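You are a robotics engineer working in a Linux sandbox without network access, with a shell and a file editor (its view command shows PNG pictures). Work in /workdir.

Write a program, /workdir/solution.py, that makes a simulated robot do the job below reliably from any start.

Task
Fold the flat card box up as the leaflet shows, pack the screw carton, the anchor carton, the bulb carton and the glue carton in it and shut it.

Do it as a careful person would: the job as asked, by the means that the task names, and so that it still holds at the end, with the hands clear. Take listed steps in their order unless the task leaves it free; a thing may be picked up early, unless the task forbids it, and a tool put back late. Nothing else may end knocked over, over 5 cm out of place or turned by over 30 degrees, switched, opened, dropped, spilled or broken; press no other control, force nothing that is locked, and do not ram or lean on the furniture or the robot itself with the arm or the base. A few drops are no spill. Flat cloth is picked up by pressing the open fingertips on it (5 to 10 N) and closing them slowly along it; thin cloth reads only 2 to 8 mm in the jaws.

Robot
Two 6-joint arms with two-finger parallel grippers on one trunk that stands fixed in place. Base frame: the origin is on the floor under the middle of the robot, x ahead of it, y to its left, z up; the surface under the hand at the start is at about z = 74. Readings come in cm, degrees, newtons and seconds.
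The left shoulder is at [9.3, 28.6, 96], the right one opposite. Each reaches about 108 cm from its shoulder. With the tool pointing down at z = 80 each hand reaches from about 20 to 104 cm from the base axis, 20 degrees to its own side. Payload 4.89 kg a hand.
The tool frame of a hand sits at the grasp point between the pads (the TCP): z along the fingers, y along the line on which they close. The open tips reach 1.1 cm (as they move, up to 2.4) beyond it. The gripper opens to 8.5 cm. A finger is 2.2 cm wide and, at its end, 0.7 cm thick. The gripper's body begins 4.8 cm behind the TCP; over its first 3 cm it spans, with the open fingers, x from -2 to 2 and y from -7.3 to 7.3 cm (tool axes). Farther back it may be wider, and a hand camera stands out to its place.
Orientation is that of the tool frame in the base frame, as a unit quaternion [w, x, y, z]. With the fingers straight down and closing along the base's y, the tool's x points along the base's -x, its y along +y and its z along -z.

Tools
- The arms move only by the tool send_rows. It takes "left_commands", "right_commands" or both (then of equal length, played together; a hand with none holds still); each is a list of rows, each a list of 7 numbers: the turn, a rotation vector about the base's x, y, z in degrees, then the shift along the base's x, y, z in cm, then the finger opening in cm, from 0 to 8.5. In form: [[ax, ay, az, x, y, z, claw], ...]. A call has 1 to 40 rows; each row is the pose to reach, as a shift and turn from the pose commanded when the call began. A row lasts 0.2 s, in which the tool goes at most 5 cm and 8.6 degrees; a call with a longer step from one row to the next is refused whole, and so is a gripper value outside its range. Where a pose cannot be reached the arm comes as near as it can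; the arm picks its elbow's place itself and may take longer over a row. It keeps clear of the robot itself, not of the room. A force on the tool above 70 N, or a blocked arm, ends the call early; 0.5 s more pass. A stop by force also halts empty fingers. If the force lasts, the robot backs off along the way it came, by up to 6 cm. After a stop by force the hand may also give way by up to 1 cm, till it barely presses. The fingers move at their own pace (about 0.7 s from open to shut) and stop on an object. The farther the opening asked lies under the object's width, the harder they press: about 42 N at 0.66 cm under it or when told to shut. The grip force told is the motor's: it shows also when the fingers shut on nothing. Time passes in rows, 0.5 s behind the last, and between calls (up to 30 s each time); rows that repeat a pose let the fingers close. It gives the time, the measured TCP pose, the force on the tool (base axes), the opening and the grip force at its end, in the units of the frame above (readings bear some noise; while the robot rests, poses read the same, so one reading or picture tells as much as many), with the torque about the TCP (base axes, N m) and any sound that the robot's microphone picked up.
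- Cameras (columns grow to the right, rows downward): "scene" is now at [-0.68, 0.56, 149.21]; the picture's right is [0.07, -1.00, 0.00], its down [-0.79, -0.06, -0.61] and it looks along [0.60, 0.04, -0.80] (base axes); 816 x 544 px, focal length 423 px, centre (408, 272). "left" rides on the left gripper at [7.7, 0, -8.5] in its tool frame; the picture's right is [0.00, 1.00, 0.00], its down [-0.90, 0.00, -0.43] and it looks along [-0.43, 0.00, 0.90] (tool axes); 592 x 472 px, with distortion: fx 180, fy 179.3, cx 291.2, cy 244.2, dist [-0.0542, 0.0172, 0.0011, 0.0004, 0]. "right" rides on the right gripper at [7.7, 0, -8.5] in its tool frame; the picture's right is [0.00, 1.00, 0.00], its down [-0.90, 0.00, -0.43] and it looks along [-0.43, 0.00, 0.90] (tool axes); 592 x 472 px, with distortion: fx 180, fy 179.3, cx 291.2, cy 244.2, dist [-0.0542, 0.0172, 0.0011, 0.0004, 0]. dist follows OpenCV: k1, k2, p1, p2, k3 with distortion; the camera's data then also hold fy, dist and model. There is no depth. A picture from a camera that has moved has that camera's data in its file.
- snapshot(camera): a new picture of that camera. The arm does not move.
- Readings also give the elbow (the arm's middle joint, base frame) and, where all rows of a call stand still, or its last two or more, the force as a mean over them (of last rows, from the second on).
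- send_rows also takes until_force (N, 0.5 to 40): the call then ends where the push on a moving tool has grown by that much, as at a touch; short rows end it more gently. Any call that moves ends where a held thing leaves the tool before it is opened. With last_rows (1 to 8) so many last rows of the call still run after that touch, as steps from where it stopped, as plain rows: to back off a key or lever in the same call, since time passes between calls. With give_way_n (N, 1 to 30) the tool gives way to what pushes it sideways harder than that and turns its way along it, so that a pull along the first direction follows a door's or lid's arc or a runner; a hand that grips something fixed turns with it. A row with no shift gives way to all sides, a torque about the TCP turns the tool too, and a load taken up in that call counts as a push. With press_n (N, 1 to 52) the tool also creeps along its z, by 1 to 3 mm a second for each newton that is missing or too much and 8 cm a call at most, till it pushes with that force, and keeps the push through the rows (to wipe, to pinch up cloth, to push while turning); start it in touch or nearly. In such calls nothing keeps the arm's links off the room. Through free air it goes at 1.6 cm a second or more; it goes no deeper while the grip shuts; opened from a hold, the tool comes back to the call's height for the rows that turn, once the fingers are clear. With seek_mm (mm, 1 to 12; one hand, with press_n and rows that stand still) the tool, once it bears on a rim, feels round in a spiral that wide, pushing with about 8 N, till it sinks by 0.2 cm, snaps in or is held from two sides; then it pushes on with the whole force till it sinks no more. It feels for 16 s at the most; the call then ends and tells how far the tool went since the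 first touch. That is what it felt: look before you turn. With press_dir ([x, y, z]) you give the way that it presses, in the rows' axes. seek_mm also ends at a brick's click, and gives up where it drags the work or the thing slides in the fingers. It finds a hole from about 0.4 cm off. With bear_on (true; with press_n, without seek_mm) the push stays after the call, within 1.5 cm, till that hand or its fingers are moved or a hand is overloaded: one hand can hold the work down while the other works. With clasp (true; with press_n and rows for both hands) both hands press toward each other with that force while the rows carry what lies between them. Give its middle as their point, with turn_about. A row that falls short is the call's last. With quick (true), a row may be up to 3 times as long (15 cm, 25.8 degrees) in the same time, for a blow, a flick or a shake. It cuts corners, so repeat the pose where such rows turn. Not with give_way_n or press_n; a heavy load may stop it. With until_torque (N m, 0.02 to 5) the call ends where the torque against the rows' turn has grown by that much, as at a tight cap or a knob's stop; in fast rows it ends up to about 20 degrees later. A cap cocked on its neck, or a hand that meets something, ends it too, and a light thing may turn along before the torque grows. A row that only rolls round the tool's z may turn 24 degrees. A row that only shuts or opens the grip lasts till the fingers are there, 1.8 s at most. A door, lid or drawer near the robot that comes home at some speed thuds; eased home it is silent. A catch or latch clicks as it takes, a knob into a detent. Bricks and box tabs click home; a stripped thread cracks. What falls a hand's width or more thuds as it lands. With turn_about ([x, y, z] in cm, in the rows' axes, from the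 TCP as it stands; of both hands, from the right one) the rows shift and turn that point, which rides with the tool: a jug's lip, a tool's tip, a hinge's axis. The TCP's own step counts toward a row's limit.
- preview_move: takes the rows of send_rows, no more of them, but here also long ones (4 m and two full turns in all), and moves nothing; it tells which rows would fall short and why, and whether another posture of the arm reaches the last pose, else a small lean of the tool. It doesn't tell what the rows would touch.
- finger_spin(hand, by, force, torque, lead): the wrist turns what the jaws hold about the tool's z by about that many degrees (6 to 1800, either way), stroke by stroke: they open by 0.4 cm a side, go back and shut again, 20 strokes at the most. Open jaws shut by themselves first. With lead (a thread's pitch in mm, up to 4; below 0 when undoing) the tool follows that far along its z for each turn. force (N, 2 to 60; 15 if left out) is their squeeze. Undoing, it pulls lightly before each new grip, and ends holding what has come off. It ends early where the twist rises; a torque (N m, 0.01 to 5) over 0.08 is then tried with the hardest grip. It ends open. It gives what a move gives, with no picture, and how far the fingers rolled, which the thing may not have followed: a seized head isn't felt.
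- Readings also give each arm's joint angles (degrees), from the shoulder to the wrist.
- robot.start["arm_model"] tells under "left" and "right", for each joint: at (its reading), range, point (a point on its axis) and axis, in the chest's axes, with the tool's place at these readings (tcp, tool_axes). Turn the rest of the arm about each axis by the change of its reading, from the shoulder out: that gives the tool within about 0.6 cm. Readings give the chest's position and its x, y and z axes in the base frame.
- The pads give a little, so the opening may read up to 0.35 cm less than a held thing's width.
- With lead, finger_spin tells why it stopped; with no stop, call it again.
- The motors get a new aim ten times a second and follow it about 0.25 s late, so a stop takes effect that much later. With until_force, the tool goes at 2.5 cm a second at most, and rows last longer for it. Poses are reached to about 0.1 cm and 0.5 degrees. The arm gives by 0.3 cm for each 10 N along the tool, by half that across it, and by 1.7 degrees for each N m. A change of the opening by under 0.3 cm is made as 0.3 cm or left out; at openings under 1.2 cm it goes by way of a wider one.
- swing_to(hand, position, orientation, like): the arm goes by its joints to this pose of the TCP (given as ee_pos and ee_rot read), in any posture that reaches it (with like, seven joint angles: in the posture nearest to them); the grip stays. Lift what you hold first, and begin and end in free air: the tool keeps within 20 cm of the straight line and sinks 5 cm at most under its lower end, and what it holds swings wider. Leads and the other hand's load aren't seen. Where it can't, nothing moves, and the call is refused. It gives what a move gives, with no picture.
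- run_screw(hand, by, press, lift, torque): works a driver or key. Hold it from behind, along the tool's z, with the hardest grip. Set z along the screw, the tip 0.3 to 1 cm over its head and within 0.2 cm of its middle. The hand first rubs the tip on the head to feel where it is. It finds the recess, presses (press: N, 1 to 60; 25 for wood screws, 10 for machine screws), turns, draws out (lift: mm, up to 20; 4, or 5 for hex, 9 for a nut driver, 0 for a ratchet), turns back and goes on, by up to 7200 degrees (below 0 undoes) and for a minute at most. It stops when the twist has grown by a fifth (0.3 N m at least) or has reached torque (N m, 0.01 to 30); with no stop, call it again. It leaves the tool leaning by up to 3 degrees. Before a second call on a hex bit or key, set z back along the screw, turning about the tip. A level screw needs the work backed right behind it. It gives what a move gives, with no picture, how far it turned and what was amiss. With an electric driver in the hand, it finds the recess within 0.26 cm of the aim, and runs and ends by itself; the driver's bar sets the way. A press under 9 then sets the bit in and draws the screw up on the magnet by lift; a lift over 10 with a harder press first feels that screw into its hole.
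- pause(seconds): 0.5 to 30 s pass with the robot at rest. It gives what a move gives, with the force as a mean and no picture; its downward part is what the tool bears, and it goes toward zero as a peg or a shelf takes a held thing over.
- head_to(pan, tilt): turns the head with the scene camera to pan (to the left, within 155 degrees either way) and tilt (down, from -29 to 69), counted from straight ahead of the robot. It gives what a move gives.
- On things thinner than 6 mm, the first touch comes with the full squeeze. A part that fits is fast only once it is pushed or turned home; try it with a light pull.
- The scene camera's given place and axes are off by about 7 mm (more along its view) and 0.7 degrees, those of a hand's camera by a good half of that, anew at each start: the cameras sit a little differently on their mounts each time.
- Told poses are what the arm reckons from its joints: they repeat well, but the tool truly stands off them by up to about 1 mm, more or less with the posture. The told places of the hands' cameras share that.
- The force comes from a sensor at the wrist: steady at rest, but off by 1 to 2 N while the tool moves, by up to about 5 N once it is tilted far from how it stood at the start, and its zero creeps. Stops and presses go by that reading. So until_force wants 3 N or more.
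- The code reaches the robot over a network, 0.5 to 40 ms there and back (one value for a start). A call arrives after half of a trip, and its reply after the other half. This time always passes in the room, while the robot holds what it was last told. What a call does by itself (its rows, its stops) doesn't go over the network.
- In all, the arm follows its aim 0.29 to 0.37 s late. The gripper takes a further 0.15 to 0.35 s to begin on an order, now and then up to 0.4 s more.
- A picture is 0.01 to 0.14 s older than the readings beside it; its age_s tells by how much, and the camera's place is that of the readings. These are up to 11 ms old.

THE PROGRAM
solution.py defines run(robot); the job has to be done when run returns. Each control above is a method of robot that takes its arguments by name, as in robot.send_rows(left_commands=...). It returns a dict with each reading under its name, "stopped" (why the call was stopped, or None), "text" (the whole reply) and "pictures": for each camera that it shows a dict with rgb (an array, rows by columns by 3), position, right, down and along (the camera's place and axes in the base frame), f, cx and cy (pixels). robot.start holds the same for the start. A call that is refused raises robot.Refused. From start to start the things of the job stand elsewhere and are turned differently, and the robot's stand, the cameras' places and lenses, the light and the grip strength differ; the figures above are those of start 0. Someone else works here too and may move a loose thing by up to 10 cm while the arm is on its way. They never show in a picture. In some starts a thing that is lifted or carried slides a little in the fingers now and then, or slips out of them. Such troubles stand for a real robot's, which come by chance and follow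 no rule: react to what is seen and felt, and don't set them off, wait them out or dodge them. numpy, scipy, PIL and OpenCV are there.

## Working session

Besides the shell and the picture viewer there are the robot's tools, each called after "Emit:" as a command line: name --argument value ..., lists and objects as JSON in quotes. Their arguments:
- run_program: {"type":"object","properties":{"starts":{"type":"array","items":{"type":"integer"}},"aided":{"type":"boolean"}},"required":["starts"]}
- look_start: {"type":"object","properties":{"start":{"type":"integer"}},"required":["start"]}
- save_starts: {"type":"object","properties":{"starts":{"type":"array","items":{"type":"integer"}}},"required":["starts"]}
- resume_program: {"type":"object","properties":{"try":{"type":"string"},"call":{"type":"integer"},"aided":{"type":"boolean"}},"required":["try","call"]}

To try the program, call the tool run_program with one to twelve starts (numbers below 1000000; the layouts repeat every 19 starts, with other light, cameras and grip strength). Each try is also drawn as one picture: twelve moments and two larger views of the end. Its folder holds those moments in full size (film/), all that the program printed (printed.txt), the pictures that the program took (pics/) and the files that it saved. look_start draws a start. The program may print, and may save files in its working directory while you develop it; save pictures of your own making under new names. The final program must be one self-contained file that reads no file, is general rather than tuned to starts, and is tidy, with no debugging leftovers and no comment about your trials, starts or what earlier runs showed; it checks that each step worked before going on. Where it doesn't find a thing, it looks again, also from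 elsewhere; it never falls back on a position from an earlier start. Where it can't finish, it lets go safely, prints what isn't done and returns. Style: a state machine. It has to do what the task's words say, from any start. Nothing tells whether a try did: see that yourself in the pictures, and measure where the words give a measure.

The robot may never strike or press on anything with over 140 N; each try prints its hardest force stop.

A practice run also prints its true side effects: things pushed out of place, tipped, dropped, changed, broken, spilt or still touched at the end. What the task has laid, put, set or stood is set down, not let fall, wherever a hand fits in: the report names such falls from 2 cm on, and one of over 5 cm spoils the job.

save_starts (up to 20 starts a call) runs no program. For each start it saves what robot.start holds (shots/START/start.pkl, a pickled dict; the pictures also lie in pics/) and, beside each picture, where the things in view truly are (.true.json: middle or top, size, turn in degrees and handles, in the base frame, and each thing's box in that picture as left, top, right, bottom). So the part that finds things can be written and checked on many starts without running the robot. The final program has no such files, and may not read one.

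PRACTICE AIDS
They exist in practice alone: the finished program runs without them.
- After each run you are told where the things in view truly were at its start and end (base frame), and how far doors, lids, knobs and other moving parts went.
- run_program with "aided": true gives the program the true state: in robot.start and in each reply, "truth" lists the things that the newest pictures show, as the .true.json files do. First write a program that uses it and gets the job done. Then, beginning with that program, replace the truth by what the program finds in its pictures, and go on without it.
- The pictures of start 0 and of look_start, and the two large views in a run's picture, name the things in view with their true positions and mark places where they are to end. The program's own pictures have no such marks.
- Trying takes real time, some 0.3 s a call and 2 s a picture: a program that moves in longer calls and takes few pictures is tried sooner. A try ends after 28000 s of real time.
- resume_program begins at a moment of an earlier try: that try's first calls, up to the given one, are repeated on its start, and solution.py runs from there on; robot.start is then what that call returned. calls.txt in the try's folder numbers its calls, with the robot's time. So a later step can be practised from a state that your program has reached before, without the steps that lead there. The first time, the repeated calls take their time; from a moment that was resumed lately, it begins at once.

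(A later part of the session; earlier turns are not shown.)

Emit:
run_program --starts '[570,571,572,573,574,578,579,580,581,583,585,587]'

```text
start 570: the program ran to its end; ended at 894 s after 415 calls; force stops 0; side effects: none; picture: runs/067_start570/film.png
truly, at the start (base frame, cm): flat card box middle [48.1, -4.9, 74.1], turned -175.0 degrees; screw carton middle [75.0, 27.9, 75.9], turned -90.0 degrees; flat card box inside top [48.2, -5.1, 74.3], turned -175.0 degrees; anchor carton middle [67.8, 27.6, 75.9], turned -87.0 degrees; bulb carton middle [60.7, 27.2, 76.2], turned -84.0 degrees; glue carton middle [53.5, 26.8, 75.8], turned -90.0 degrees; flat card box left back ear middle [60.8, -16.1, 74.1], turned to 0.0 degrees (shut 90.0, open 0.0); flat card box left side middle [59.8, -4.0, 74.1], turned to 0.0 degrees (shut 90.0, open 0.0); box leaflet middle [78.6, -17.1, 87.3], turned -96.0 degrees; flat card box back wall middle [49.2, -17.1, 74.1], turned to -0.0 degrees (shut 90.0, open 0.0); flat card box left lid wing middle [60.8, -28.2, 74.1], turned to 0.0 degrees (shut 90.0, open 0.0); flat card box lid middle [50.1, -28.8, 74.1], turned to 0.0 degrees (shut 90.0, open 0.0); flat card box left front ear middle [58.8, 8.3, 74.1], turned to -0.0 degrees (shut 90.0, open 0.0); flat card box right back ear middle [37.5, -18.0, 74.1], turned to 0.0 degrees (shut 90.0, open 0.0); flat card box front wall middle [47.1, 7.3, 74.1], turned to -0.0 degrees (shut 90.0, open 0.0); flat card box right side middle [36.5, -5.9, 74.1], turned to 0.0 degrees (shut 90.0, open 0.0)
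truly, at the end (base frame, cm): goods board middle [64.2, 27.4, 74.4], turned -87.0 degrees; flat card box back wall middle [49.5, -13.5, 76.7], turned to 87.5 degrees (shut 90.0, open 0.0)
truly, parts that move: flat card box left back ear turns from 90 (shut) to 0 (open) degrees: 0 at the start, -68.1 to 154.2 on the way, 89.5 at the end; flat card box left side turns from 90 (shut) to 0 (open) degrees: 0 at the start, 0 to 157.7 on the way, 90.4 at the end; flat card box back wall turns from 90 (shut) to 0 (open) degrees: -0 at the start, -1.3 to 90.5 on the way, 87.5 at the end; flat card box left lid wing turns from 90 (shut) to 0 (open) degrees: 0 at the start, 0 to 159.9 on the way, 93 at the end; flat card box lid turns from 90 (shut) to 0 (open) degrees: 0 at the start, -1.8 to 92.5 on the way, 92.5 at the end; flat card box left front ear turns from 90 (shut) to 0 (open) degrees: -0 at the start, -68.2 to 153.8 on the way, 89.6 at the end; flat card box right back ear turns from 90 (shut) to 0 (open) degrees: 0 at the start, -68 to 153.8 on the way, 89.5 at the end; flat card box front wall turns from 90 (shut) to 0 (open) degrees: -0 at the start, -0 to 90.6 on the way, 89.5 at the end
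The box is folded, packed and shut.

start 571: the program ran to its end; ended at 829 s after 376 calls; force stops 0; side effects: none; picture: runs/067_start571/film.png
truly, at the start (base frame, cm): flat card box middle [46.0, -16.5, 74.1], turned 161.0 degrees; screw carton middle [48.9, 15.0, 75.9], turned 98.0 degrees; flat card box inside top [46.0, -16.6, 74.3], turned 161.0 degrees; anchor carton middle [55.9, 16.4, 75.9], turned 101.0 degrees; bulb carton middle [63.0, 17.7, 76.2], turned 104.0 degrees; glue carton middle [70.1, 19.0, 75.8], turned 98.0 degrees; goods board middle [59.5, 17.0, 74.4], turned 101.0 degrees; flat card box left side middle [57.1, -20.3, 74.1], turned to 0.0 degrees (shut 90.0, open 0.0); box leaflet middle [76.2, -21.5, 87.3], turned -79.0 degrees; flat card box left front ear middle [61.1, -8.8, 74.1], turned to -0.0 degrees (shut 90.0, open 0.0); flat card box left back ear middle [53.0, -31.8, 74.1], turned to 0.0 degrees (shut 90.0, open 0.0); flat card box front wall middle [50.1, -4.9, 74.1], turned to -0.0 degrees (shut 90.0, open 0.0); flat card box back wall middle [42.0, -28.0, 74.1], turned to -0.0 degrees (shut 90.0, open 0.0); flat card box wall top middle [51.0, -2.2, 74.1], turned to -0.0 degrees (shut 90.0, open 0.0); flat card box right side middle [35.0, -12.6, 74.1], turned to 0.0 degrees (shut 90.0, open 0.0); flat card box inner wall middle [52.0, 0.5, 74.1], turned to 0.0 degrees (shut 90.0, open 0.0)
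truly, at the end (base frame, cm): flat card box back wall middle [46.4, -23.2, 76.7], turned to 87.5 degrees (shut 90.0, open 0.0); flat card box lid middle [44.9, -14.3, 79.2], turned to 92.5 degrees (shut 90.0, open 0.0); flat card box right lid wing middle [36.4, -15.4, 77.2], turned to 95.1 degrees (shut 90.0, open 0.0); flat card box right side middle [35.8, -15.1, 76.7], turned to 89.9 degrees (shut 90.0, open 0.0); goods board middle [59.5, 17.0, 74.4], turned 101.0 degrees
truly, parts that move: flat card box left side turns from 90 (shut) to 0 (open) degrees: 0 at the start, 0 to 158.5 on the way, 90 at the end; flat card box left front ear turns from 90 (shut) to 0 (open) degrees: -0 at the start, -70.7 to 152.7 on the way, 89.6 at the end; flat card box left back ear turns from 90 (shut) to 0 (open) degrees: 0 at the start, -70.7 to 155.4 on the way, 89.5 at the end; flat card box front wall turns from 90 (shut) to 0 (open) degrees: -0 at the start, -0 to 90.5 on the way, 89.5 at the end; flat card box back wall turns from 90 (shut) to 0 (open) degrees: -0 at the start, -1.2 to 90.5 on the way, 87.5 at the end; flat card box wall top turns from 90 (shut) to 0 (open) degrees: -0 at the start, -0 to 97.9 on the way, 94 at the end; flat card box right side turns from 90 (shut) to 0 (open) degrees: 0 at the start, 0 to 157.3 on the way, 89.9 at the end; flat card box inner wall turns from 90 (shut) to 0 (open) degrees: 0 at the start, 0 to 109.6 on the way, 85.2 at the end
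The box is folded, packed and shut.

start 572: the program ran to its end; ended at 883 s after 387 calls; force stops 0; side effects: none; picture: runs/067_start572/film.png
truly, at the start (base frame, cm): flat card box middle [48.2, -12.6, 74.1], turned 162.0 degrees; screw carton middle [62.6, 19.5, 75.9], turned -107.0 degrees; flat card box inside top [48.1, -12.8, 74.3], turned 162.0 degrees; anchor carton middle [55.7, 21.2, 75.9], turned -104.0 degrees; bulb carton middle [48.7, 23.0, 76.2], turned -101.0 degrees; glue carton middle [41.7, 24.7, 75.8], turned -107.0 degrees; flat card box left side middle [59.3, -16.1, 74.1], turned to 0.0 degrees (shut 90.0, open 0.0); flat card box front wall middle [51.8, -0.9, 74.1], turned to -0.0 degrees (shut 90.0, open 0.0); flat card box left front ear middle [63.0, -4.4, 74.1], turned to -0.0 degrees (shut 90.0, open 0.0); box leaflet middle [76.7, -13.3, 87.3], turned -99.0 degrees; flat card box wall top middle [52.7, 1.8, 74.1], turned to -0.0 degrees (shut 90.0, open 0.0); flat card box inner wall middle [53.6, 4.5, 74.1], turned to 0.0 degrees (shut 90.0, open 0.0); flat card box left back ear middle [55.7, -27.7, 74.1], turned to 0.0 degrees (shut 90.0, open 0.0); flat card box back wall middle [44.5, -24.3, 74.1], turned to -0.0 degrees (shut 90.0, open 0.0); flat card box right side middle [37.0, -9.1, 74.1], turned to 0.0 degrees (shut 90.0, open 0.0); flat card box right front ear middle [40.7, 2.6, 74.1], turned to -0.0 degrees (shut 90.0, open 0.0)
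truly, at the end (base frame, cm): goods board middle [52.2, 22.1, 74.4], turned -104.0 degrees; flat card box back wall middle [50.2, -13.8, 76.7], turned to 87.5 degrees (shut 90.0, open 0.0)
truly, parts that move: flat card box left side turns from 90 (shut) to 0 (open) degrees: 0 at the start, 0 to 157.7 on the way, 90.7 at the end; flat card box front wall turns from 90 (shut) to 0 (open) degrees: -0 at the start, -0 to 90.6 on the way, 89.5 at the end; flat card box left front ear turns from 90 (shut) to 0 (open) degrees: -0 at the start, -68 to 155 on the way, 89.6 at the end; flat card box wall top turns from 90 (shut) to 0 (open) degrees: -0 at the start, -0 to 95.2 on the way, 91.5 at the end; flat card box inner wall turns from 90 (shut) to 0 (open) degrees: 0 at the start, 0 to 135.7 on the way, 87.7 at the end; flat card box left back ear turns from 90 (shut) to 0 (open) degrees: 0 at the start, -68 to 153.1 on the way, 89.5 at the end; flat card box back wall turns from 90 (shut) to 0 (open) degrees: -0 at the start, -0.8 to 90.5 on the way, 87.5 at the end; flat card box right side turns from 90 (shut) to 0 (open) degrees: 0 at the start, 0 to 158.8 on the way, 90.7 at the end
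The box is folded, packed and shut.

start 573: the program ran to its end; ended at 859 s after 379 calls; force stops 0; side effects: none; picture: runs/067_start573/film.png
truly, at the start (base frame, cm): flat card box middle [54.8, -14.4, 74.1], turned 141.0 degrees; screw carton middle [48.7, 28.8, 75.9], turned 47.0 degrees; flat card box inside top [54.7, -14.6, 74.3], turned 141.0 degrees; anchor carton middle [54.2, 24.2, 75.9], turned 50.0 degrees; bulb carton middle [59.7, 19.6, 76.2], turned 53.0 degrees; glue carton middle [65.3, 15.0, 75.8], turned 47.0 degrees; goods board middle [57.0, 21.9, 74.4], turned 50.0 degrees; flat card box left side middle [63.9, -21.9, 74.1], turned to 0.0 degrees (shut 90.0, open 0.0); flat card box left front ear middle [71.6, -12.4, 74.1], turned to -0.0 degrees (shut 90.0, open 0.0); flat card box left back ear middle [56.2, -31.3, 74.1], turned to 0.0 degrees (shut 90.0, open 0.0); flat card box front wall middle [62.5, -5.0, 74.1], turned to -0.0 degrees (shut 90.0, open 0.0); box leaflet middle [85.3, -3.9, 87.3], turned -93.0 degrees; flat card box wall top middle [64.4, -2.7, 74.1], turned to -0.0 degrees (shut 90.0, open 0.0); flat card box back wall middle [47.1, -23.9, 74.1], turned to -0.0 degrees (shut 90.0, open 0.0); flat card box inner wall middle [66.2, -0.5, 74.1], turned to 0.0 degrees (shut 90.0, open 0.0); flat card box right front ear middle [53.5, 2.4, 74.1], turned to -0.0 degrees (shut 90.0, open 0.0)
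truly, at the end (base frame, cm): flat card box back wall middle [52.0, -21.2, 76.7], turned to 87.5 degrees (shut 90.0, open 0.0); goods board middle [57.0, 21.9, 74.4], turned 50.0 degrees; flat card box right lid wing middle [43.1, -12.1, 77.2], turned to 94.6 degrees (shut 90.0, open 0.0); flat card box lid middle [51.6, -12.1, 79.2], turned to 92.6 degrees (shut 90.0, open 0.0); flat card box right side middle [42.5, -11.8, 76.7], turned to 90.0 degrees (shut 90.0, open 0.0)
truly, parts that move: flat card box left side turns from 90 (shut) to 0 (open) degrees: 0 at the start, 0 to 157.7 on the way, 89.9 at the end; flat card box left front ear turns from 90 (shut) to 0 (open) degrees: -0 at the start, -68 to 153.3 on the way, 89.6 at the end; flat card box left back ear turns from 90 (shut) to 0 (open) degrees: 0 at the start, -68 to 153.9 on the way, 89.5 at the end; flat card box front wall turns from 90 (shut) to 0 (open) degrees: -0 at the start, -0 to 90.6 on the way, 89.5 at the end; flat card box wall top turns from 90 (shut) to 0 (open) degrees: -0 at the start, -0 to 97.9 on the way, 93.7 at the end; flat card box back wall turns from 90 (shut) to 0 (open) degrees: -0 at the start, -0.4 to 90.5 on the way, 87.5 at the end; flat card box inner wall turns from 90 (shut) to 0 (open) degrees: 0 at the start, 0 to 109.5 on the way, 85.5 at the end; flat card box right front ear turns from 90 (shut) to 0 (open) degrees: -0 at the start, -68.5 to 154 on the way, 89.6 at the end
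The box is folded, packed and shut.

start 574: the program ran to its end; ended at 795 s after 359 calls; force stops 0; side effects: none; picture: runs/067_start574/film.png
truly, at the start (base frame, cm): flat card box middle [48.3, -17.5, 74.1], turned 171.0 degrees; screw carton middle [52.7, 30.5, 75.9], turned 42.0 degrees; flat card box inside top [48.3, -17.7, 74.3], turned 171.0 degrees; anchor carton middle [57.8, 25.4, 75.9], turned 45.0 degrees; bulb carton middle [63.0, 20.4, 76.2], turned 48.0 degrees; glue carton middle [68.1, 15.3, 75.8], turned 42.0 degrees; box leaflet middle [78.0, -16.4, 87.3], turned -81.0 degrees; flat card box left side middle [59.9, -19.3, 74.1], turned to 0.0 degrees (shut 90.0, open 0.0); flat card box left back ear middle [58.0, -31.3, 74.1], turned to 0.0 degrees (shut 90.0, open 0.0); flat card box back wall middle [46.4, -29.6, 74.1], turned to -0.0 degrees (shut 90.0, open 0.0); flat card box left front ear middle [61.8, -7.2, 74.1], turned to -0.0 degrees (shut 90.0, open 0.0); goods board middle [60.4, 22.9, 74.4], turned 45.0 degrees; flat card box left lid wing middle [55.2, -43.1, 74.1], turned to 0.0 degrees (shut 90.0, open 0.0); flat card box front wall middle [50.2, -5.4, 74.1], turned to -0.0 degrees (shut 90.0, open 0.0); flat card box wall top middle [50.6, -2.6, 74.1], turned to -0.0 degrees (shut 90.0, open 0.0); flat card box lid middle [44.6, -41.1, 74.1], turned to 0.0 degrees (shut 90.0, open 0.0)
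truly, at the end (base frame, cm): flat card box back wall middle [47.5, -18.1, 76.7], turned to 87.5 degrees (shut 90.0, open 0.0); goods board middle [60.4, 22.9, 74.4], turned 45.0 degrees
truly, parts that move: flat card box left side turns from 90 (shut) to 0 (open) degrees: 0 at the start, 0 to 157.9 on the way, 90.3 at the end; flat card box left back ear turns from 90 (shut) to 0 (open) degrees: 0 at the start, -68.8 to 154.1 on the way, 89.5 at the end; flat card box back wall turns from 90 (shut) to 0 (open) degrees: -0 at the start, -0.3 to 90.5 on the way, 87.5 at the end; flat card box left front ear turns from 90 (shut) to 0 (open) degrees: -0 at the start, -68.9 to 154.9 on the way, 89.6 at the end; flat card box left lid wing turns from 90 (shut) to 0 (open) degrees: 0 at the start, 0 to 161.5 on the way, 94.6 at the end; flat card box front wall turns from 90 (shut) to 0 (open) degrees: -0 at the start, -0 to 90.6 on the way, 89.5 at the end; flat card box wall top turns from 90 (shut) to 0 (open) degrees: -0 at the start, -0 to 95.2 on the way, 93.4 at the end; flat card box lid turns from 90 (shut) to 0 (open) degrees: 0 at the start, -1.8 to 92.5 on the way, 92.5 at the end
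The box is folded, packed and shut.

start 578: the program ran to its end; ended at 856 s after 378 calls; force stops 0; side effects: none; picture: runs/067_start578/film.png
truly, at the start (base frame, cm): flat card box middle [48.0, -17.6, 74.1], turned 154.0 degrees; screw carton middle [69.7, 31.1, 75.9], turned -36.0 degrees; flat card box inside top [47.9, -17.8, 74.3], turned 154.0 degrees; anchor carton middle [65.8, 25.0, 75.9], turned -33.0 degrees; bulb carton middle [61.9, 19.0, 76.2], turned -30.0 degrees; glue carton middle [58.0, 12.9, 75.8], turned -36.0 degrees; flat card box left front ear middle [63.9, -11.9, 74.1], turned to -0.0 degrees (shut 90.0, open 0.0); flat card box left side middle [58.5, -22.9, 74.1], turned to -0.0 degrees (shut 90.0, open 0.0); box leaflet middle [83.1, -19.2, 87.3], turned -100.0 degrees; flat card box front wall middle [53.5, -6.7, 74.1], turned to -0.0 degrees (shut 90.0, open 0.0); flat card box wall top middle [54.7, -4.1, 74.1], turned to -0.0 degrees (shut 90.0, open 0.0); flat card box inner wall middle [56.0, -1.6, 74.1], turned to -0.0 degrees (shut 90.0, open 0.0); flat card box left back ear middle [53.0, -33.8, 74.1], turned to 0.0 degrees (shut 90.0, open 0.0); goods board middle [63.8, 22.0, 74.4], turned -33.0 degrees; flat card box right front ear middle [43.0, -1.5, 74.1], turned to -0.0 degrees (shut 90.0, open 0.0); flat card box back wall middle [42.6, -28.6, 74.1], turned to -0.0 degrees (shut 90.0, open 0.0)
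truly, at the end (base frame, cm): flat card box back wall middle [49.8, -25.3, 76.7], turned to 87.5 degrees (shut 90.0, open 0.0); flat card box lid middle [50.1, -16.2, 79.2], turned to 92.5 degrees (shut 90.0, open 0.0); flat card box right lid wing middle [41.6, -15.6, 77.2], turned to 95.5 degrees (shut 90.0, open 0.0); flat card box right side middle [41.0, -15.2, 76.7], turned to 90.7 degrees (shut 90.0, open 0.0); goods board middle [63.8, 22.0, 74.4], turned -33.0 degrees
truly, parts that move: flat card box left front ear turns from 90 (shut) to 0 (open) degrees: -0 at the start, -68.9 to 154.9 on the way, 89.6 at the end; flat card box left side turns from 90 (shut) to 0 (open) degrees: -0 at the start, -0 to 158 on the way, 90.8 at the end; flat card box front wall turns from 90 (shut) to 0 (open) degrees: -0 at the start, -0 to 90.6 on the way, 89.5 at the end; flat card box wall top turns from 90 (shut) to 0 (open) degrees: -0 at the start, -0 to 95.2 on the way, 93.3 at the end; flat card box inner wall turns from 90 (shut) to 0 (open) degrees: -0 at the start, -0 to 136.3 on the way, 85.9 at the end; flat card box left back ear turns from 90 (shut) to 0 (open) degrees: 0 at the start, -68.9 to 154.5 on the way, 89.5 at the end; flat card box right front ear turns from 90 (shut) to 0 (open) degrees: -0 at the start, -71.5 to 154.2 on the way, 89.6 at the end; flat card box back wall turns from 90 (shut) to 0 (open) degrees: -0 at the start, -0.6 to 90.5 on the way, 87.5 at the end
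The box is folded, packed and shut.

start 579: the program ran to its end; ended at 896 s after 389 calls; force stops 0; side effects: none; picture: runs/067_start579/film.png
truly, at the start (base frame, cm): flat card box middle [46.1, -10.7, 74.1], turned -158.0 degrees; screw carton middle [51.8, 18.1, 75.9], turned -94.0 degrees; flat card box inside top [46.2, -10.8, 74.3], turned -158.0 degrees; anchor carton middle [44.6, 18.3, 75.9], turned -91.0 degrees; bulb carton middle [37.4, 18.4, 76.2], turned -88.0 degrees; glue carton middle [30.2, 18.6, 75.8], turned -94.0 degrees; flat card box left back ear middle [61.5, -17.7, 74.1], turned to 0.0 degrees (shut 90.0, open 0.0); box leaflet middle [76.4, -3.8, 87.3], turned -85.0 degrees; flat card box left lid wing middle [65.0, -29.3, 74.1], turned to 0.0 degrees (shut 90.0, open 0.0); flat card box back wall middle [50.6, -22.1, 74.1], turned to -0.0 degrees (shut 90.0, open 0.0); flat card box lid middle [54.9, -32.9, 74.1], turned to 0.0 degrees (shut 90.0, open 0.0); flat card box left side middle [57.0, -6.4, 74.1], turned to 0.0 degrees (shut 90.0, open 0.0); flat card box lid flap middle [59.1, -43.4, 74.1], turned to 0.0 degrees (shut 90.0, open 0.0); flat card box right back ear middle [39.7, -26.3, 74.1], turned to 0.0 degrees (shut 90.0, open 0.0); flat card box right lid wing middle [45.1, -37.2, 74.1], turned to 0.0 degrees (shut 90.0, open 0.0); flat card box left front ear middle [52.5, 5.0, 74.1], turned to -0.0 degrees (shut 90.0, open 0.0)
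truly, at the end (base frame, cm): flat card box back wall middle [49.9, -22.3, 76.7], turned to 87.5 degrees (shut 90.0, open 0.0); goods board middle [41.0, 18.3, 74.4], turned -91.0 degrees; flat card box right lid wing middle [39.8, -14.5, 77.2], turned to 94.2 degrees (shut 90.0, open 0.0); flat card box lid middle [48.3, -13.4, 79.2], turned to 92.6 degrees (shut 90.0, open 0.0); flat card box right side middle [39.1, -14.3, 76.7], turned to 89.9 degrees (shut 90.0, open 0.0)
truly, parts that move: flat card box left back ear turns from 90 (shut) to 0 (open) degrees: 0 at the start, -68.4 to 156.4 on the way, 89.5 at the end; flat card box left lid wing turns from 90 (shut) to 0 (open) degrees: 0 at the start, 0 to 164.3 on the way, 96.3 at the end; flat card box back wall turns from 90 (shut) to 0 (open) degrees: -0 at the start, -0.2 to 90.5 on the way, 87.5 at the end; flat card box lid turns from 90 (shut) to 0 (open) degrees: 0 at the start, -1.9 to 92.6 on the way, 92.6 at the end; flat card box left side turns from 90 (shut) to 0 (open) degrees: 0 at the start, 0 to 157.8 on the way, 89.9 at the end; flat card box lid flap turns from 90 (shut) to 0 (open) degrees: 0 at the start, -1.8 to 113.7 on the way, 87.1 at the end; flat card box right back ear turns from 90 (shut) to 0 (open) degrees: 0 at the start, -71.2 to 155.8 on the way, 89.5 at the end; flat card box right lid wing turns from 90 (shut) to 0 (open) degrees: 0 at the start, 0 to 161.5 on the way, 94.2 at the end
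The box is folded, packed and shut.

start 580: the program ran to its end; ended at 823 s after 385 calls; force stops 0; side effects: none; picture: runs/067_start580/film.png
truly, at the start (base frame, cm): flat card box middle [46.2, -18.7, 74.1], turned 175.0 degrees; screw carton middle [63.6, 20.1, 75.9], turned -100.0 degrees; flat card box inside top [46.2, -18.9, 74.3], turned 175.0 degrees; anchor carton middle [56.5, 21.0, 75.9], turned -97.0 degrees; bulb carton middle [49.3, 22.0, 76.2], turned -94.0 degrees; glue carton middle [42.2, 22.9, 75.8], turned -100.0 degrees; flat card box left side middle [57.8, -19.7, 74.1], turned to 0.0 degrees (shut 90.0, open 0.0); flat card box left back ear middle [56.7, -31.9, 74.1], turned to 0.0 degrees (shut 90.0, open 0.0); flat card box left front ear middle [58.9, -7.5, 74.1], turned to -0.0 degrees (shut 90.0, open 0.0); flat card box back wall middle [45.1, -30.9, 74.1], turned to -0.0 degrees (shut 90.0, open 0.0); flat card box front wall middle [47.3, -6.5, 74.1], turned to -0.0 degrees (shut 90.0, open 0.0); flat card box wall top middle [47.5, -3.6, 74.1], turned to -0.0 degrees (shut 90.0, open 0.0); flat card box right side middle [34.5, -17.6, 74.1], turned to 0.0 degrees (shut 90.0, open 0.0); box leaflet middle [77.6, -10.6, 87.3], turned -99.0 degrees; flat card box inner wall middle [47.8, -0.8, 74.1], turned to -0.0 degrees (shut 90.0, open 0.0); flat card box right back ear middle [33.4, -29.8, 74.1], turned to 0.0 degrees (shut 90.0, open 0.0)
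truly, at the end (base frame, cm): goods board middle [52.9, 21.5, 74.4], turned -97.0 degrees; flat card box back wall middle [49.6, -17.5, 76.7], turned to 87.5 degrees (shut 90.0, open 0.0)
truly, parts that move: flat card box left side turns from 90 (shut) to 0 (open) degrees: 0 at the start, 0 to 158.4 on the way, 90 at the end; flat card box left back ear turns from 90 (shut) to 0 (open) degrees: 0 at the start, -70.4 to 157.1 on the way, 89.5 at the end; flat card box left front ear turns from 90 (shut) to 0 (open) degrees: -0 at the start, -70.4 to 153 on the way, 89.6 at the end; flat card box back wall turns from 90 (shut) to 0 (open) degrees: -0 at the start, -0.8 to 90.5 on the way, 87.5 at the end; flat card box front wall turns from 90 (shut) to 0 (open) degrees: -0 at the start, -0 to 90.6 on the way, 89.5 at the end; flat card box wall top turns from 90 (shut) to 0 (open) degrees: -0 at the start, -0 to 97.8 on the way, 92.3 at the end; flat card box right side turns from 90 (shut) to 0 (open) degrees: 0 at the start, 0 to 158.7 on the way, 90 at the end; flat card box inner wall turns from 90 (shut) to 0 (open) degrees: -0 at the start, -0 to 109.9 on the way, 86.9 at the end
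The box is folded, packed and shut.

start 581: the program ran to its end; ended at 905 s after 397 calls; force stops 0; side effects: none; picture: runs/067_start581/film.png
truly, at the start (base frame, cm): flat card box middle [46.1, -14.9, 74.1], turned -177.0 degrees; screw carton middle [42.4, 24.0, 75.9], turned 66.0 degrees; flat card box inside top [46.1, -15.0, 74.3], turned -177.0 degrees; anchor carton middle [49.2, 21.5, 75.9], turned 69.0 degrees; bulb carton middle [55.9, 19.0, 76.2], turned 72.0 degrees; glue carton middle [62.6, 16.4, 75.8], turned 66.0 degrees; goods board middle [52.5, 20.2, 74.4], turned 69.0 degrees; flat card box left side middle [57.8, -14.2, 74.1], turned to 0.0 degrees (shut 90.0, open 0.0); box leaflet middle [76.9, -20.4, 87.3], turned -77.0 degrees; flat card box left back ear middle [58.4, -26.4, 74.1], turned to 0.0 degrees (shut 90.0, open 0.0); flat card box back wall middle [46.8, -27.1, 74.1], turned to -0.0 degrees (shut 90.0, open 0.0); flat card box left front ear middle [57.1, -2.0, 74.1], turned to -0.0 degrees (shut 90.0, open 0.0); flat card box front wall middle [45.4, -2.7, 74.1], turned to -0.0 degrees (shut 90.0, open 0.0); flat card box right side middle [34.4, -15.5, 74.1], turned to 0.0 degrees (shut 90.0, open 0.0); flat card box wall top middle [45.3, 0.2, 74.1], turned to -0.0 degrees (shut 90.0, open 0.0); flat card box right back ear middle [35.1, -27.7, 74.1], turned to 0.0 degrees (shut 90.0, open 0.0)
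truly, at the end (base frame, cm): flat card box back wall middle [48.3, -22.1, 76.7], turned to 87.5 degrees (shut 90.0, open 0.0); goods board middle [52.5, 20.2, 74.4], turned 69.0 degrees; flat card box right lid wing middle [38.0, -14.7, 77.2], turned to 95.7 degrees (shut 90.0, open 0.0); flat card box lid middle [46.4, -13.2, 79.2], turned to 92.5 degrees (shut 90.0, open 0.0); flat card box right side middle [37.3, -14.5, 76.7], turned to 90.8 degrees (shut 90.0, open 0.0)
truly, parts that move: flat card box left side turns from 90 (shut) to 0 (open) degrees: 0 at the start, 0 to 157.2 on the way, 90.7 at the end; flat card box left back ear turns from 90 (shut) to 0 (open) degrees: 0 at the start, -66.2 to 157.1 on the way, 89.5 at the end; flat card box back wall turns from 90 (shut) to 0 (open) degrees: -0 at the start, -0.5 to 90.5 on the way, 87.5 at the end; flat card box left front ear turns from 90 (shut) to 0 (open) degrees: -0 at the start, -66.3 to 153.2 on the way, 89.6 at the end; flat card box front wall turns from 90 (shut) to 0 (open) degrees: -0 at the start, -0 to 90.6 on the way, 89.4 at the end; flat card box right side turns from 90 (shut) to 0 (open) degrees: 0 at the start, 0 to 159 on the way, 90.8 at the end; flat card box wall top turns from 90 (shut) to 0 (open) degrees: -0 at the start, -0 to 95.1 on the way, 91.1 at the end; flat card box right back ear turns from 90 (shut) to 0 (open) degrees: 0 at the start, -72.2 to 154.8 on the way, 89.5 at the end
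Setback in packing the four cartons: a move ended early: stopped in row 5 (left hand): the held thing left the tool; the commanded pose is now the measured one
The box is folded, packed and shut.

start 583: the program ran to its end; ended at 801 s after 358 calls; force stops 0; side effects: none; picture: runs/067_start583/film.png
truly, at the start (base frame, cm): flat card box middle [44.4, -18.8, 74.1], turned -156.0 degrees; screw carton middle [41.4, 30.9, 75.9], turned 43.0 degrees; flat card box inside top [44.4, -19.0, 74.3], turned -156.0 degrees; anchor carton middle [46.6, 25.9, 75.9], turned 46.0 degrees; bulb carton middle [51.8, 20.9, 76.2], turned 49.0 degrees; glue carton middle [57.0, 15.9, 75.8], turned 43.0 degrees; box leaflet middle [78.5, -6.4, 87.3], turned -100.0 degrees; flat card box left back ear middle [60.0, -25.3, 74.1], turned to 0.0 degrees (shut 90.0, open 0.0); flat card box left side middle [55.1, -14.1, 74.1], turned to 0.0 degrees (shut 90.0, open 0.0); goods board middle [49.2, 23.4, 74.4], turned 46.0 degrees; flat card box left lid wing middle [63.9, -36.8, 74.1], turned to 0.0 degrees (shut 90.0, open 0.0); flat card box back wall middle [49.3, -30.0, 74.1], turned to -0.0 degrees (shut 90.0, open 0.0); flat card box left front ear middle [50.2, -2.9, 74.1], turned to -0.0 degrees (shut 90.0, open 0.0); flat card box lid middle [53.9, -40.7, 74.1], turned to 0.0 degrees (shut 90.0, open 0.0); flat card box front wall middle [39.5, -7.6, 74.1], turned to -0.0 degrees (shut 90.0, open 0.0); flat card box wall top middle [38.3, -5.0, 74.1], turned to -0.0 degrees (shut 90.0, open 0.0)
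truly, at the end (base frame, cm): goods board middle [49.2, 23.4, 74.4], turned 46.0 degrees; flat card box back wall middle [47.8, -20.4, 76.7], turned to 87.5 degrees (shut 90.0, open 0.0); flat card box lid middle [46.1, -11.5, 79.2], turned to 92.6 degrees (shut 90.0, open 0.0); flat card box right lid wing middle [37.6, -12.8, 77.2], turned to 93.8 degrees (shut 90.0, open 0.0); flat card box right side middle [37.0, -12.5, 76.7], turned to 89.8 degrees (shut 90.0, open 0.0)
truly, parts that move: flat card box left back ear turns from 90 (shut) to 0 (open) degrees: 0 at the start, -69.9 to 154.3 on the way, 89.5 at the end; flat card box left side turns from 90 (shut) to 0 (open) degrees: 0 at the start, 0 to 158.3 on the way, 89.9 at the end; flat card box left lid wing turns from 90 (shut) to 0 (open) degrees: 0 at the start, 0 to 162.9 on the way, 95.5 at the end; flat card box back wall turns from 90 (shut) to 0 (open) degrees: -0 at the start, -0.8 to 90.5 on the way, 87.5 at the end; flat card box left front ear turns from 90 (shut) to 0 (open) degrees: -0 at the start, -70 to 154.9 on the way, 89.6 at the end; flat card box lid turns from 90 (shut) to 0 (open) degrees: 0 at the start, -1.8 to 92.6 on the way, 92.6 at the end; flat card box front wall turns from 90 (shut) to 0 (open) degrees: -0 at the start, -0 to 90.5 on the way, 89.5 at the end; flat card box wall top turns from 90 (shut) to 0 (open) degrees: -0 at the start, -0 to 95.3 on the way, 94.4 at the end
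The box is folded, packed and shut.

start 585: the program ran to its end; ended at 869 s after 390 calls; force stops 0; side effects: none; picture: runs/067_start585/film.png
truly, at the start (base frame, cm): flat card box middle [44.1, -16.2, 74.1], turned -171.0 degrees; screw carton middle [50.9, 24.5, 75.9], turned -78.0 degrees; flat card box inside top [44.1, -16.4, 74.3], turned -171.0 degrees; anchor carton middle [44.0, 22.6, 75.9], turned -75.0 degrees; bulb carton middle [37.1, 20.7, 76.2], turned -72.0 degrees; glue carton middle [30.1, 18.8, 75.8], turned -78.0 degrees; box leaflet middle [72.3, -6.2, 87.3], turned -79.0 degrees; flat card box left side middle [55.6, -14.3, 74.1], turned to 0.0 degrees (shut 90.0, open 0.0); flat card box left back ear middle [57.6, -26.3, 74.1], turned to 0.0 degrees (shut 90.0, open 0.0); goods board middle [40.5, 21.7, 74.4], turned -75.0 degrees; flat card box back wall middle [46.1, -28.3, 74.1], turned to -0.0 degrees (shut 90.0, open 0.0); flat card box left front ear middle [53.6, -2.2, 74.1], turned to -0.0 degrees (shut 90.0, open 0.0); flat card box left lid wing middle [58.6, -38.4, 74.1], turned to 0.0 degrees (shut 90.0, open 0.0); flat card box front wall middle [42.1, -4.2, 74.1], turned to -0.0 degrees (shut 90.0, open 0.0); flat card box lid middle [48.0, -39.8, 74.1], turned to 0.0 degrees (shut 90.0, open 0.0); flat card box wall top middle [41.6, -1.3, 74.1], turned to -0.0 degrees (shut 90.0, open 0.0)
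truly, at the end (base frame, cm): goods board middle [40.5, 21.7, 74.4], turned -75.0 degrees; flat card box back wall middle [47.8, -20.4, 76.7], turned to 87.5 degrees (shut 90.0, open 0.0); flat card box right lid wing middle [37.2, -13.4, 77.2], turned to 93.6 degrees (shut 90.0, open 0.0); flat card box lid middle [45.6, -11.6, 79.2], turned to 92.5 degrees (shut 90.0, open 0.0); flat card box right side middle [36.5, -13.2, 76.7], turned to 90.1 degrees (shut 90.0, open 0.0)
truly, parts that move: flat card box left side turns from 90 (shut) to 0 (open) degrees: 0 at the start, 0 to 158.7 on the way, 90.5 at the end; flat card box left back ear turns from 90 (shut) to 0 (open) degrees: 0 at the start, -71.3 to 154.1 on the way, 89.5 at the end; flat card box back wall turns from 90 (shut) to 0 (open) degrees: -0 at the start, -1.2 to 90.5 on the way, 87.5 at the end; flat card box left front ear turns from 90 (shut) to 0 (open) degrees: -0 at the start, -71.4 to 154.5 on the way, 89.6 at the end; flat card box left lid wing turns from 90 (shut) to 0 (open) degrees: 0 at the start, 0 to 161.8 on the way, 94.8 at the end; flat card box front wall turns from 90 (shut) to 0 (open) degrees: -0 at the start, -0 to 90.6 on the way, 89.4 at the end; flat card box lid turns from 90 (shut) to 0 (open) degrees: 0 at the start, -1.8 to 92.5 on the way, 92.5 at the end; flat card box wall top turns from 90 (shut) to 0 (open) degrees: -0 at the start, -0 to 95.2 on the way, 91.3 at the end
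The box is folded, packed and shut.

start 587: the program ran to its end; ended at 814 s after 353 calls; force stops 0; side effects: none; picture: runs/067_start587/film.png
truly, at the start (base frame, cm): flat card box middle [53.3, -17.1, 74.1], turned 175.0 degrees; screw carton middle [54.7, 29.4, 75.9], turned 48.0 degrees; flat card box inside top [53.3, -17.3, 74.3], turned 175.0 degrees; anchor carton middle [60.3, 24.9, 75.9], turned 51.0 degrees; bulb carton middle [65.8, 20.4, 76.2], turned 54.0 degrees; glue carton middle [71.4, 15.8, 75.8], turned 48.0 degrees; flat card box front wall middle [54.4, -4.9, 74.1], turned to -0.0 degrees (shut 90.0, open 0.0); goods board middle [63.1, 22.6, 74.4], turned 51.0 degrees; flat card box wall top middle [54.7, -2.1, 74.1], turned to -0.0 degrees (shut 90.0, open 0.0); flat card box left side middle [64.9, -18.2, 74.1], turned to 0.0 degrees (shut 90.0, open 0.0); flat card box inner wall middle [54.9, 0.8, 74.1], turned to 0.0 degrees (shut 90.0, open 0.0); flat card box left front ear middle [66.1, -6.0, 74.1], turned to -0.0 degrees (shut 90.0, open 0.0); flat card box right side middle [41.6, -16.0, 74.1], turned to 0.0 degrees (shut 90.0, open 0.0); flat card box right front ear middle [42.8, -3.8, 74.1], turned to -0.0 degrees (shut 90.0, open 0.0); flat card box back wall middle [52.1, -29.3, 74.1], turned to -0.0 degrees (shut 90.0, open 0.0); flat card box left back ear middle [63.8, -30.3, 74.1], turned to 0.0 degrees (shut 90.0, open 0.0)
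truly, at the end (base frame, cm): flat card box back wall middle [52.3, -24.4, 76.7], turned to 87.5 degrees (shut 90.0, open 0.0); flat card box lid middle [52.9, -15.4, 79.2], turned to 92.6 degrees (shut 90.0, open 0.0); flat card box right lid wing middle [44.4, -14.4, 77.2], turned to 92.8 degrees (shut 90.0, open 0.0); flat card box right side middle [43.9, -14.0, 76.7], turned to 90.0 degrees (shut 90.0, open 0.0); goods board middle [63.1, 22.6, 74.4], turned 51.0 degrees
truly, parts that move: flat card box front wall turns from 90 (shut) to 0 (open) degrees: -0 at the start, -0 to 90.5 on the way, 89.5 at the end; flat card box wall top turns from 90 (shut) to 0 (open) degrees: -0 at the start, -0 to 97.9 on the way, 93.6 at the end; flat card box left side turns from 90 (shut) to 0 (open) degrees: 0 at the start, 0 to 157.8 on the way, 90 at the end; flat card box inner wall turns from 90 (shut) to 0 (open) degrees: 0 at the start, 0 to 111.4 on the way, 85.6 at the end; flat card box left front ear turns from 90 (shut) to 0 (open) degrees: -0 at the start, -68.3 to 153.5 on the way, 89.6 at the end; flat card box right side turns from 90 (shut) to 0 (open) degrees: 0 at the start, 0 to 158.2 on the way, 90 at the end; flat card box right front ear turns from 90 (shut) to 0 (open) degrees: -0 at the start, -69.8 to 154.1 on the way, 89.6 at the end; flat card box back wall turns from 90 (shut) to 0 (open) degrees: -0 at the start, -0.9 to 90.5 on the way, 87.5 at the end
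The box is folded, packed and shut.
```

```bash
cd /workdir/dev && ls ../runs/067_start570/pics | grep png | tail -12 | tr '\n' ' '; ls ../runs/067_start570 ../runs/067_start570/film | tr '\n' ' '
cat > chk.py <<'E'
import cv2,glob,os,sys,numpy as np
ims=[]
for d in sorted(glob.glob(f'/workdir/runs/{sys.argv[1]}*')):
    F=sorted(glob.glob(d+'/pics/*.png'),key=lambda f:int(os.path.basename(f).split('_')[0]))
    a=cv2.imread(F[-10]); b=cv2.imread(F[-2]); assert 'left' in F[-10] and 'left' in F[-2],F[-10:]
    a=cv2.resize(a[40:440,96:496],(270,270),interpolation=cv2.INTER_AREA); b=cv2.resize(b[232:472,176:416],(270,270))
    cv2.putText(a,d.split('start')[1],(4,20),0,0.7,(0,255,255),2); ims.append(np.hstack([a,b]))
while len(ims)%3: ims.append(ims[0]*0)
cv2.imwrite('m.png',np.vstack([np.hstack(ims[i:i+3]) for i in range(0,len(ims),3)]))
E
python chk.py 067
```

```text
415_left.png 416_right.png 422_left.png 431_scene.png 432_left.png 433_right.png 435_scene.png 436_left.png 437_right.png 450_scene.png 451_left.png 452_right.png ../runs/067_start570: calls.txt film film.png pics printed.txt solution.py  ../runs/067_start570/film: 00_0s.png 01_45s.png 02_93s.png 03_141s.png 04_214s.png 05_324s.png 06_478s.png 07_551s.png 08_641s.png 09_696s.png 10_817s.png 11_894s.png 
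```

View /workdir/dev/m.png

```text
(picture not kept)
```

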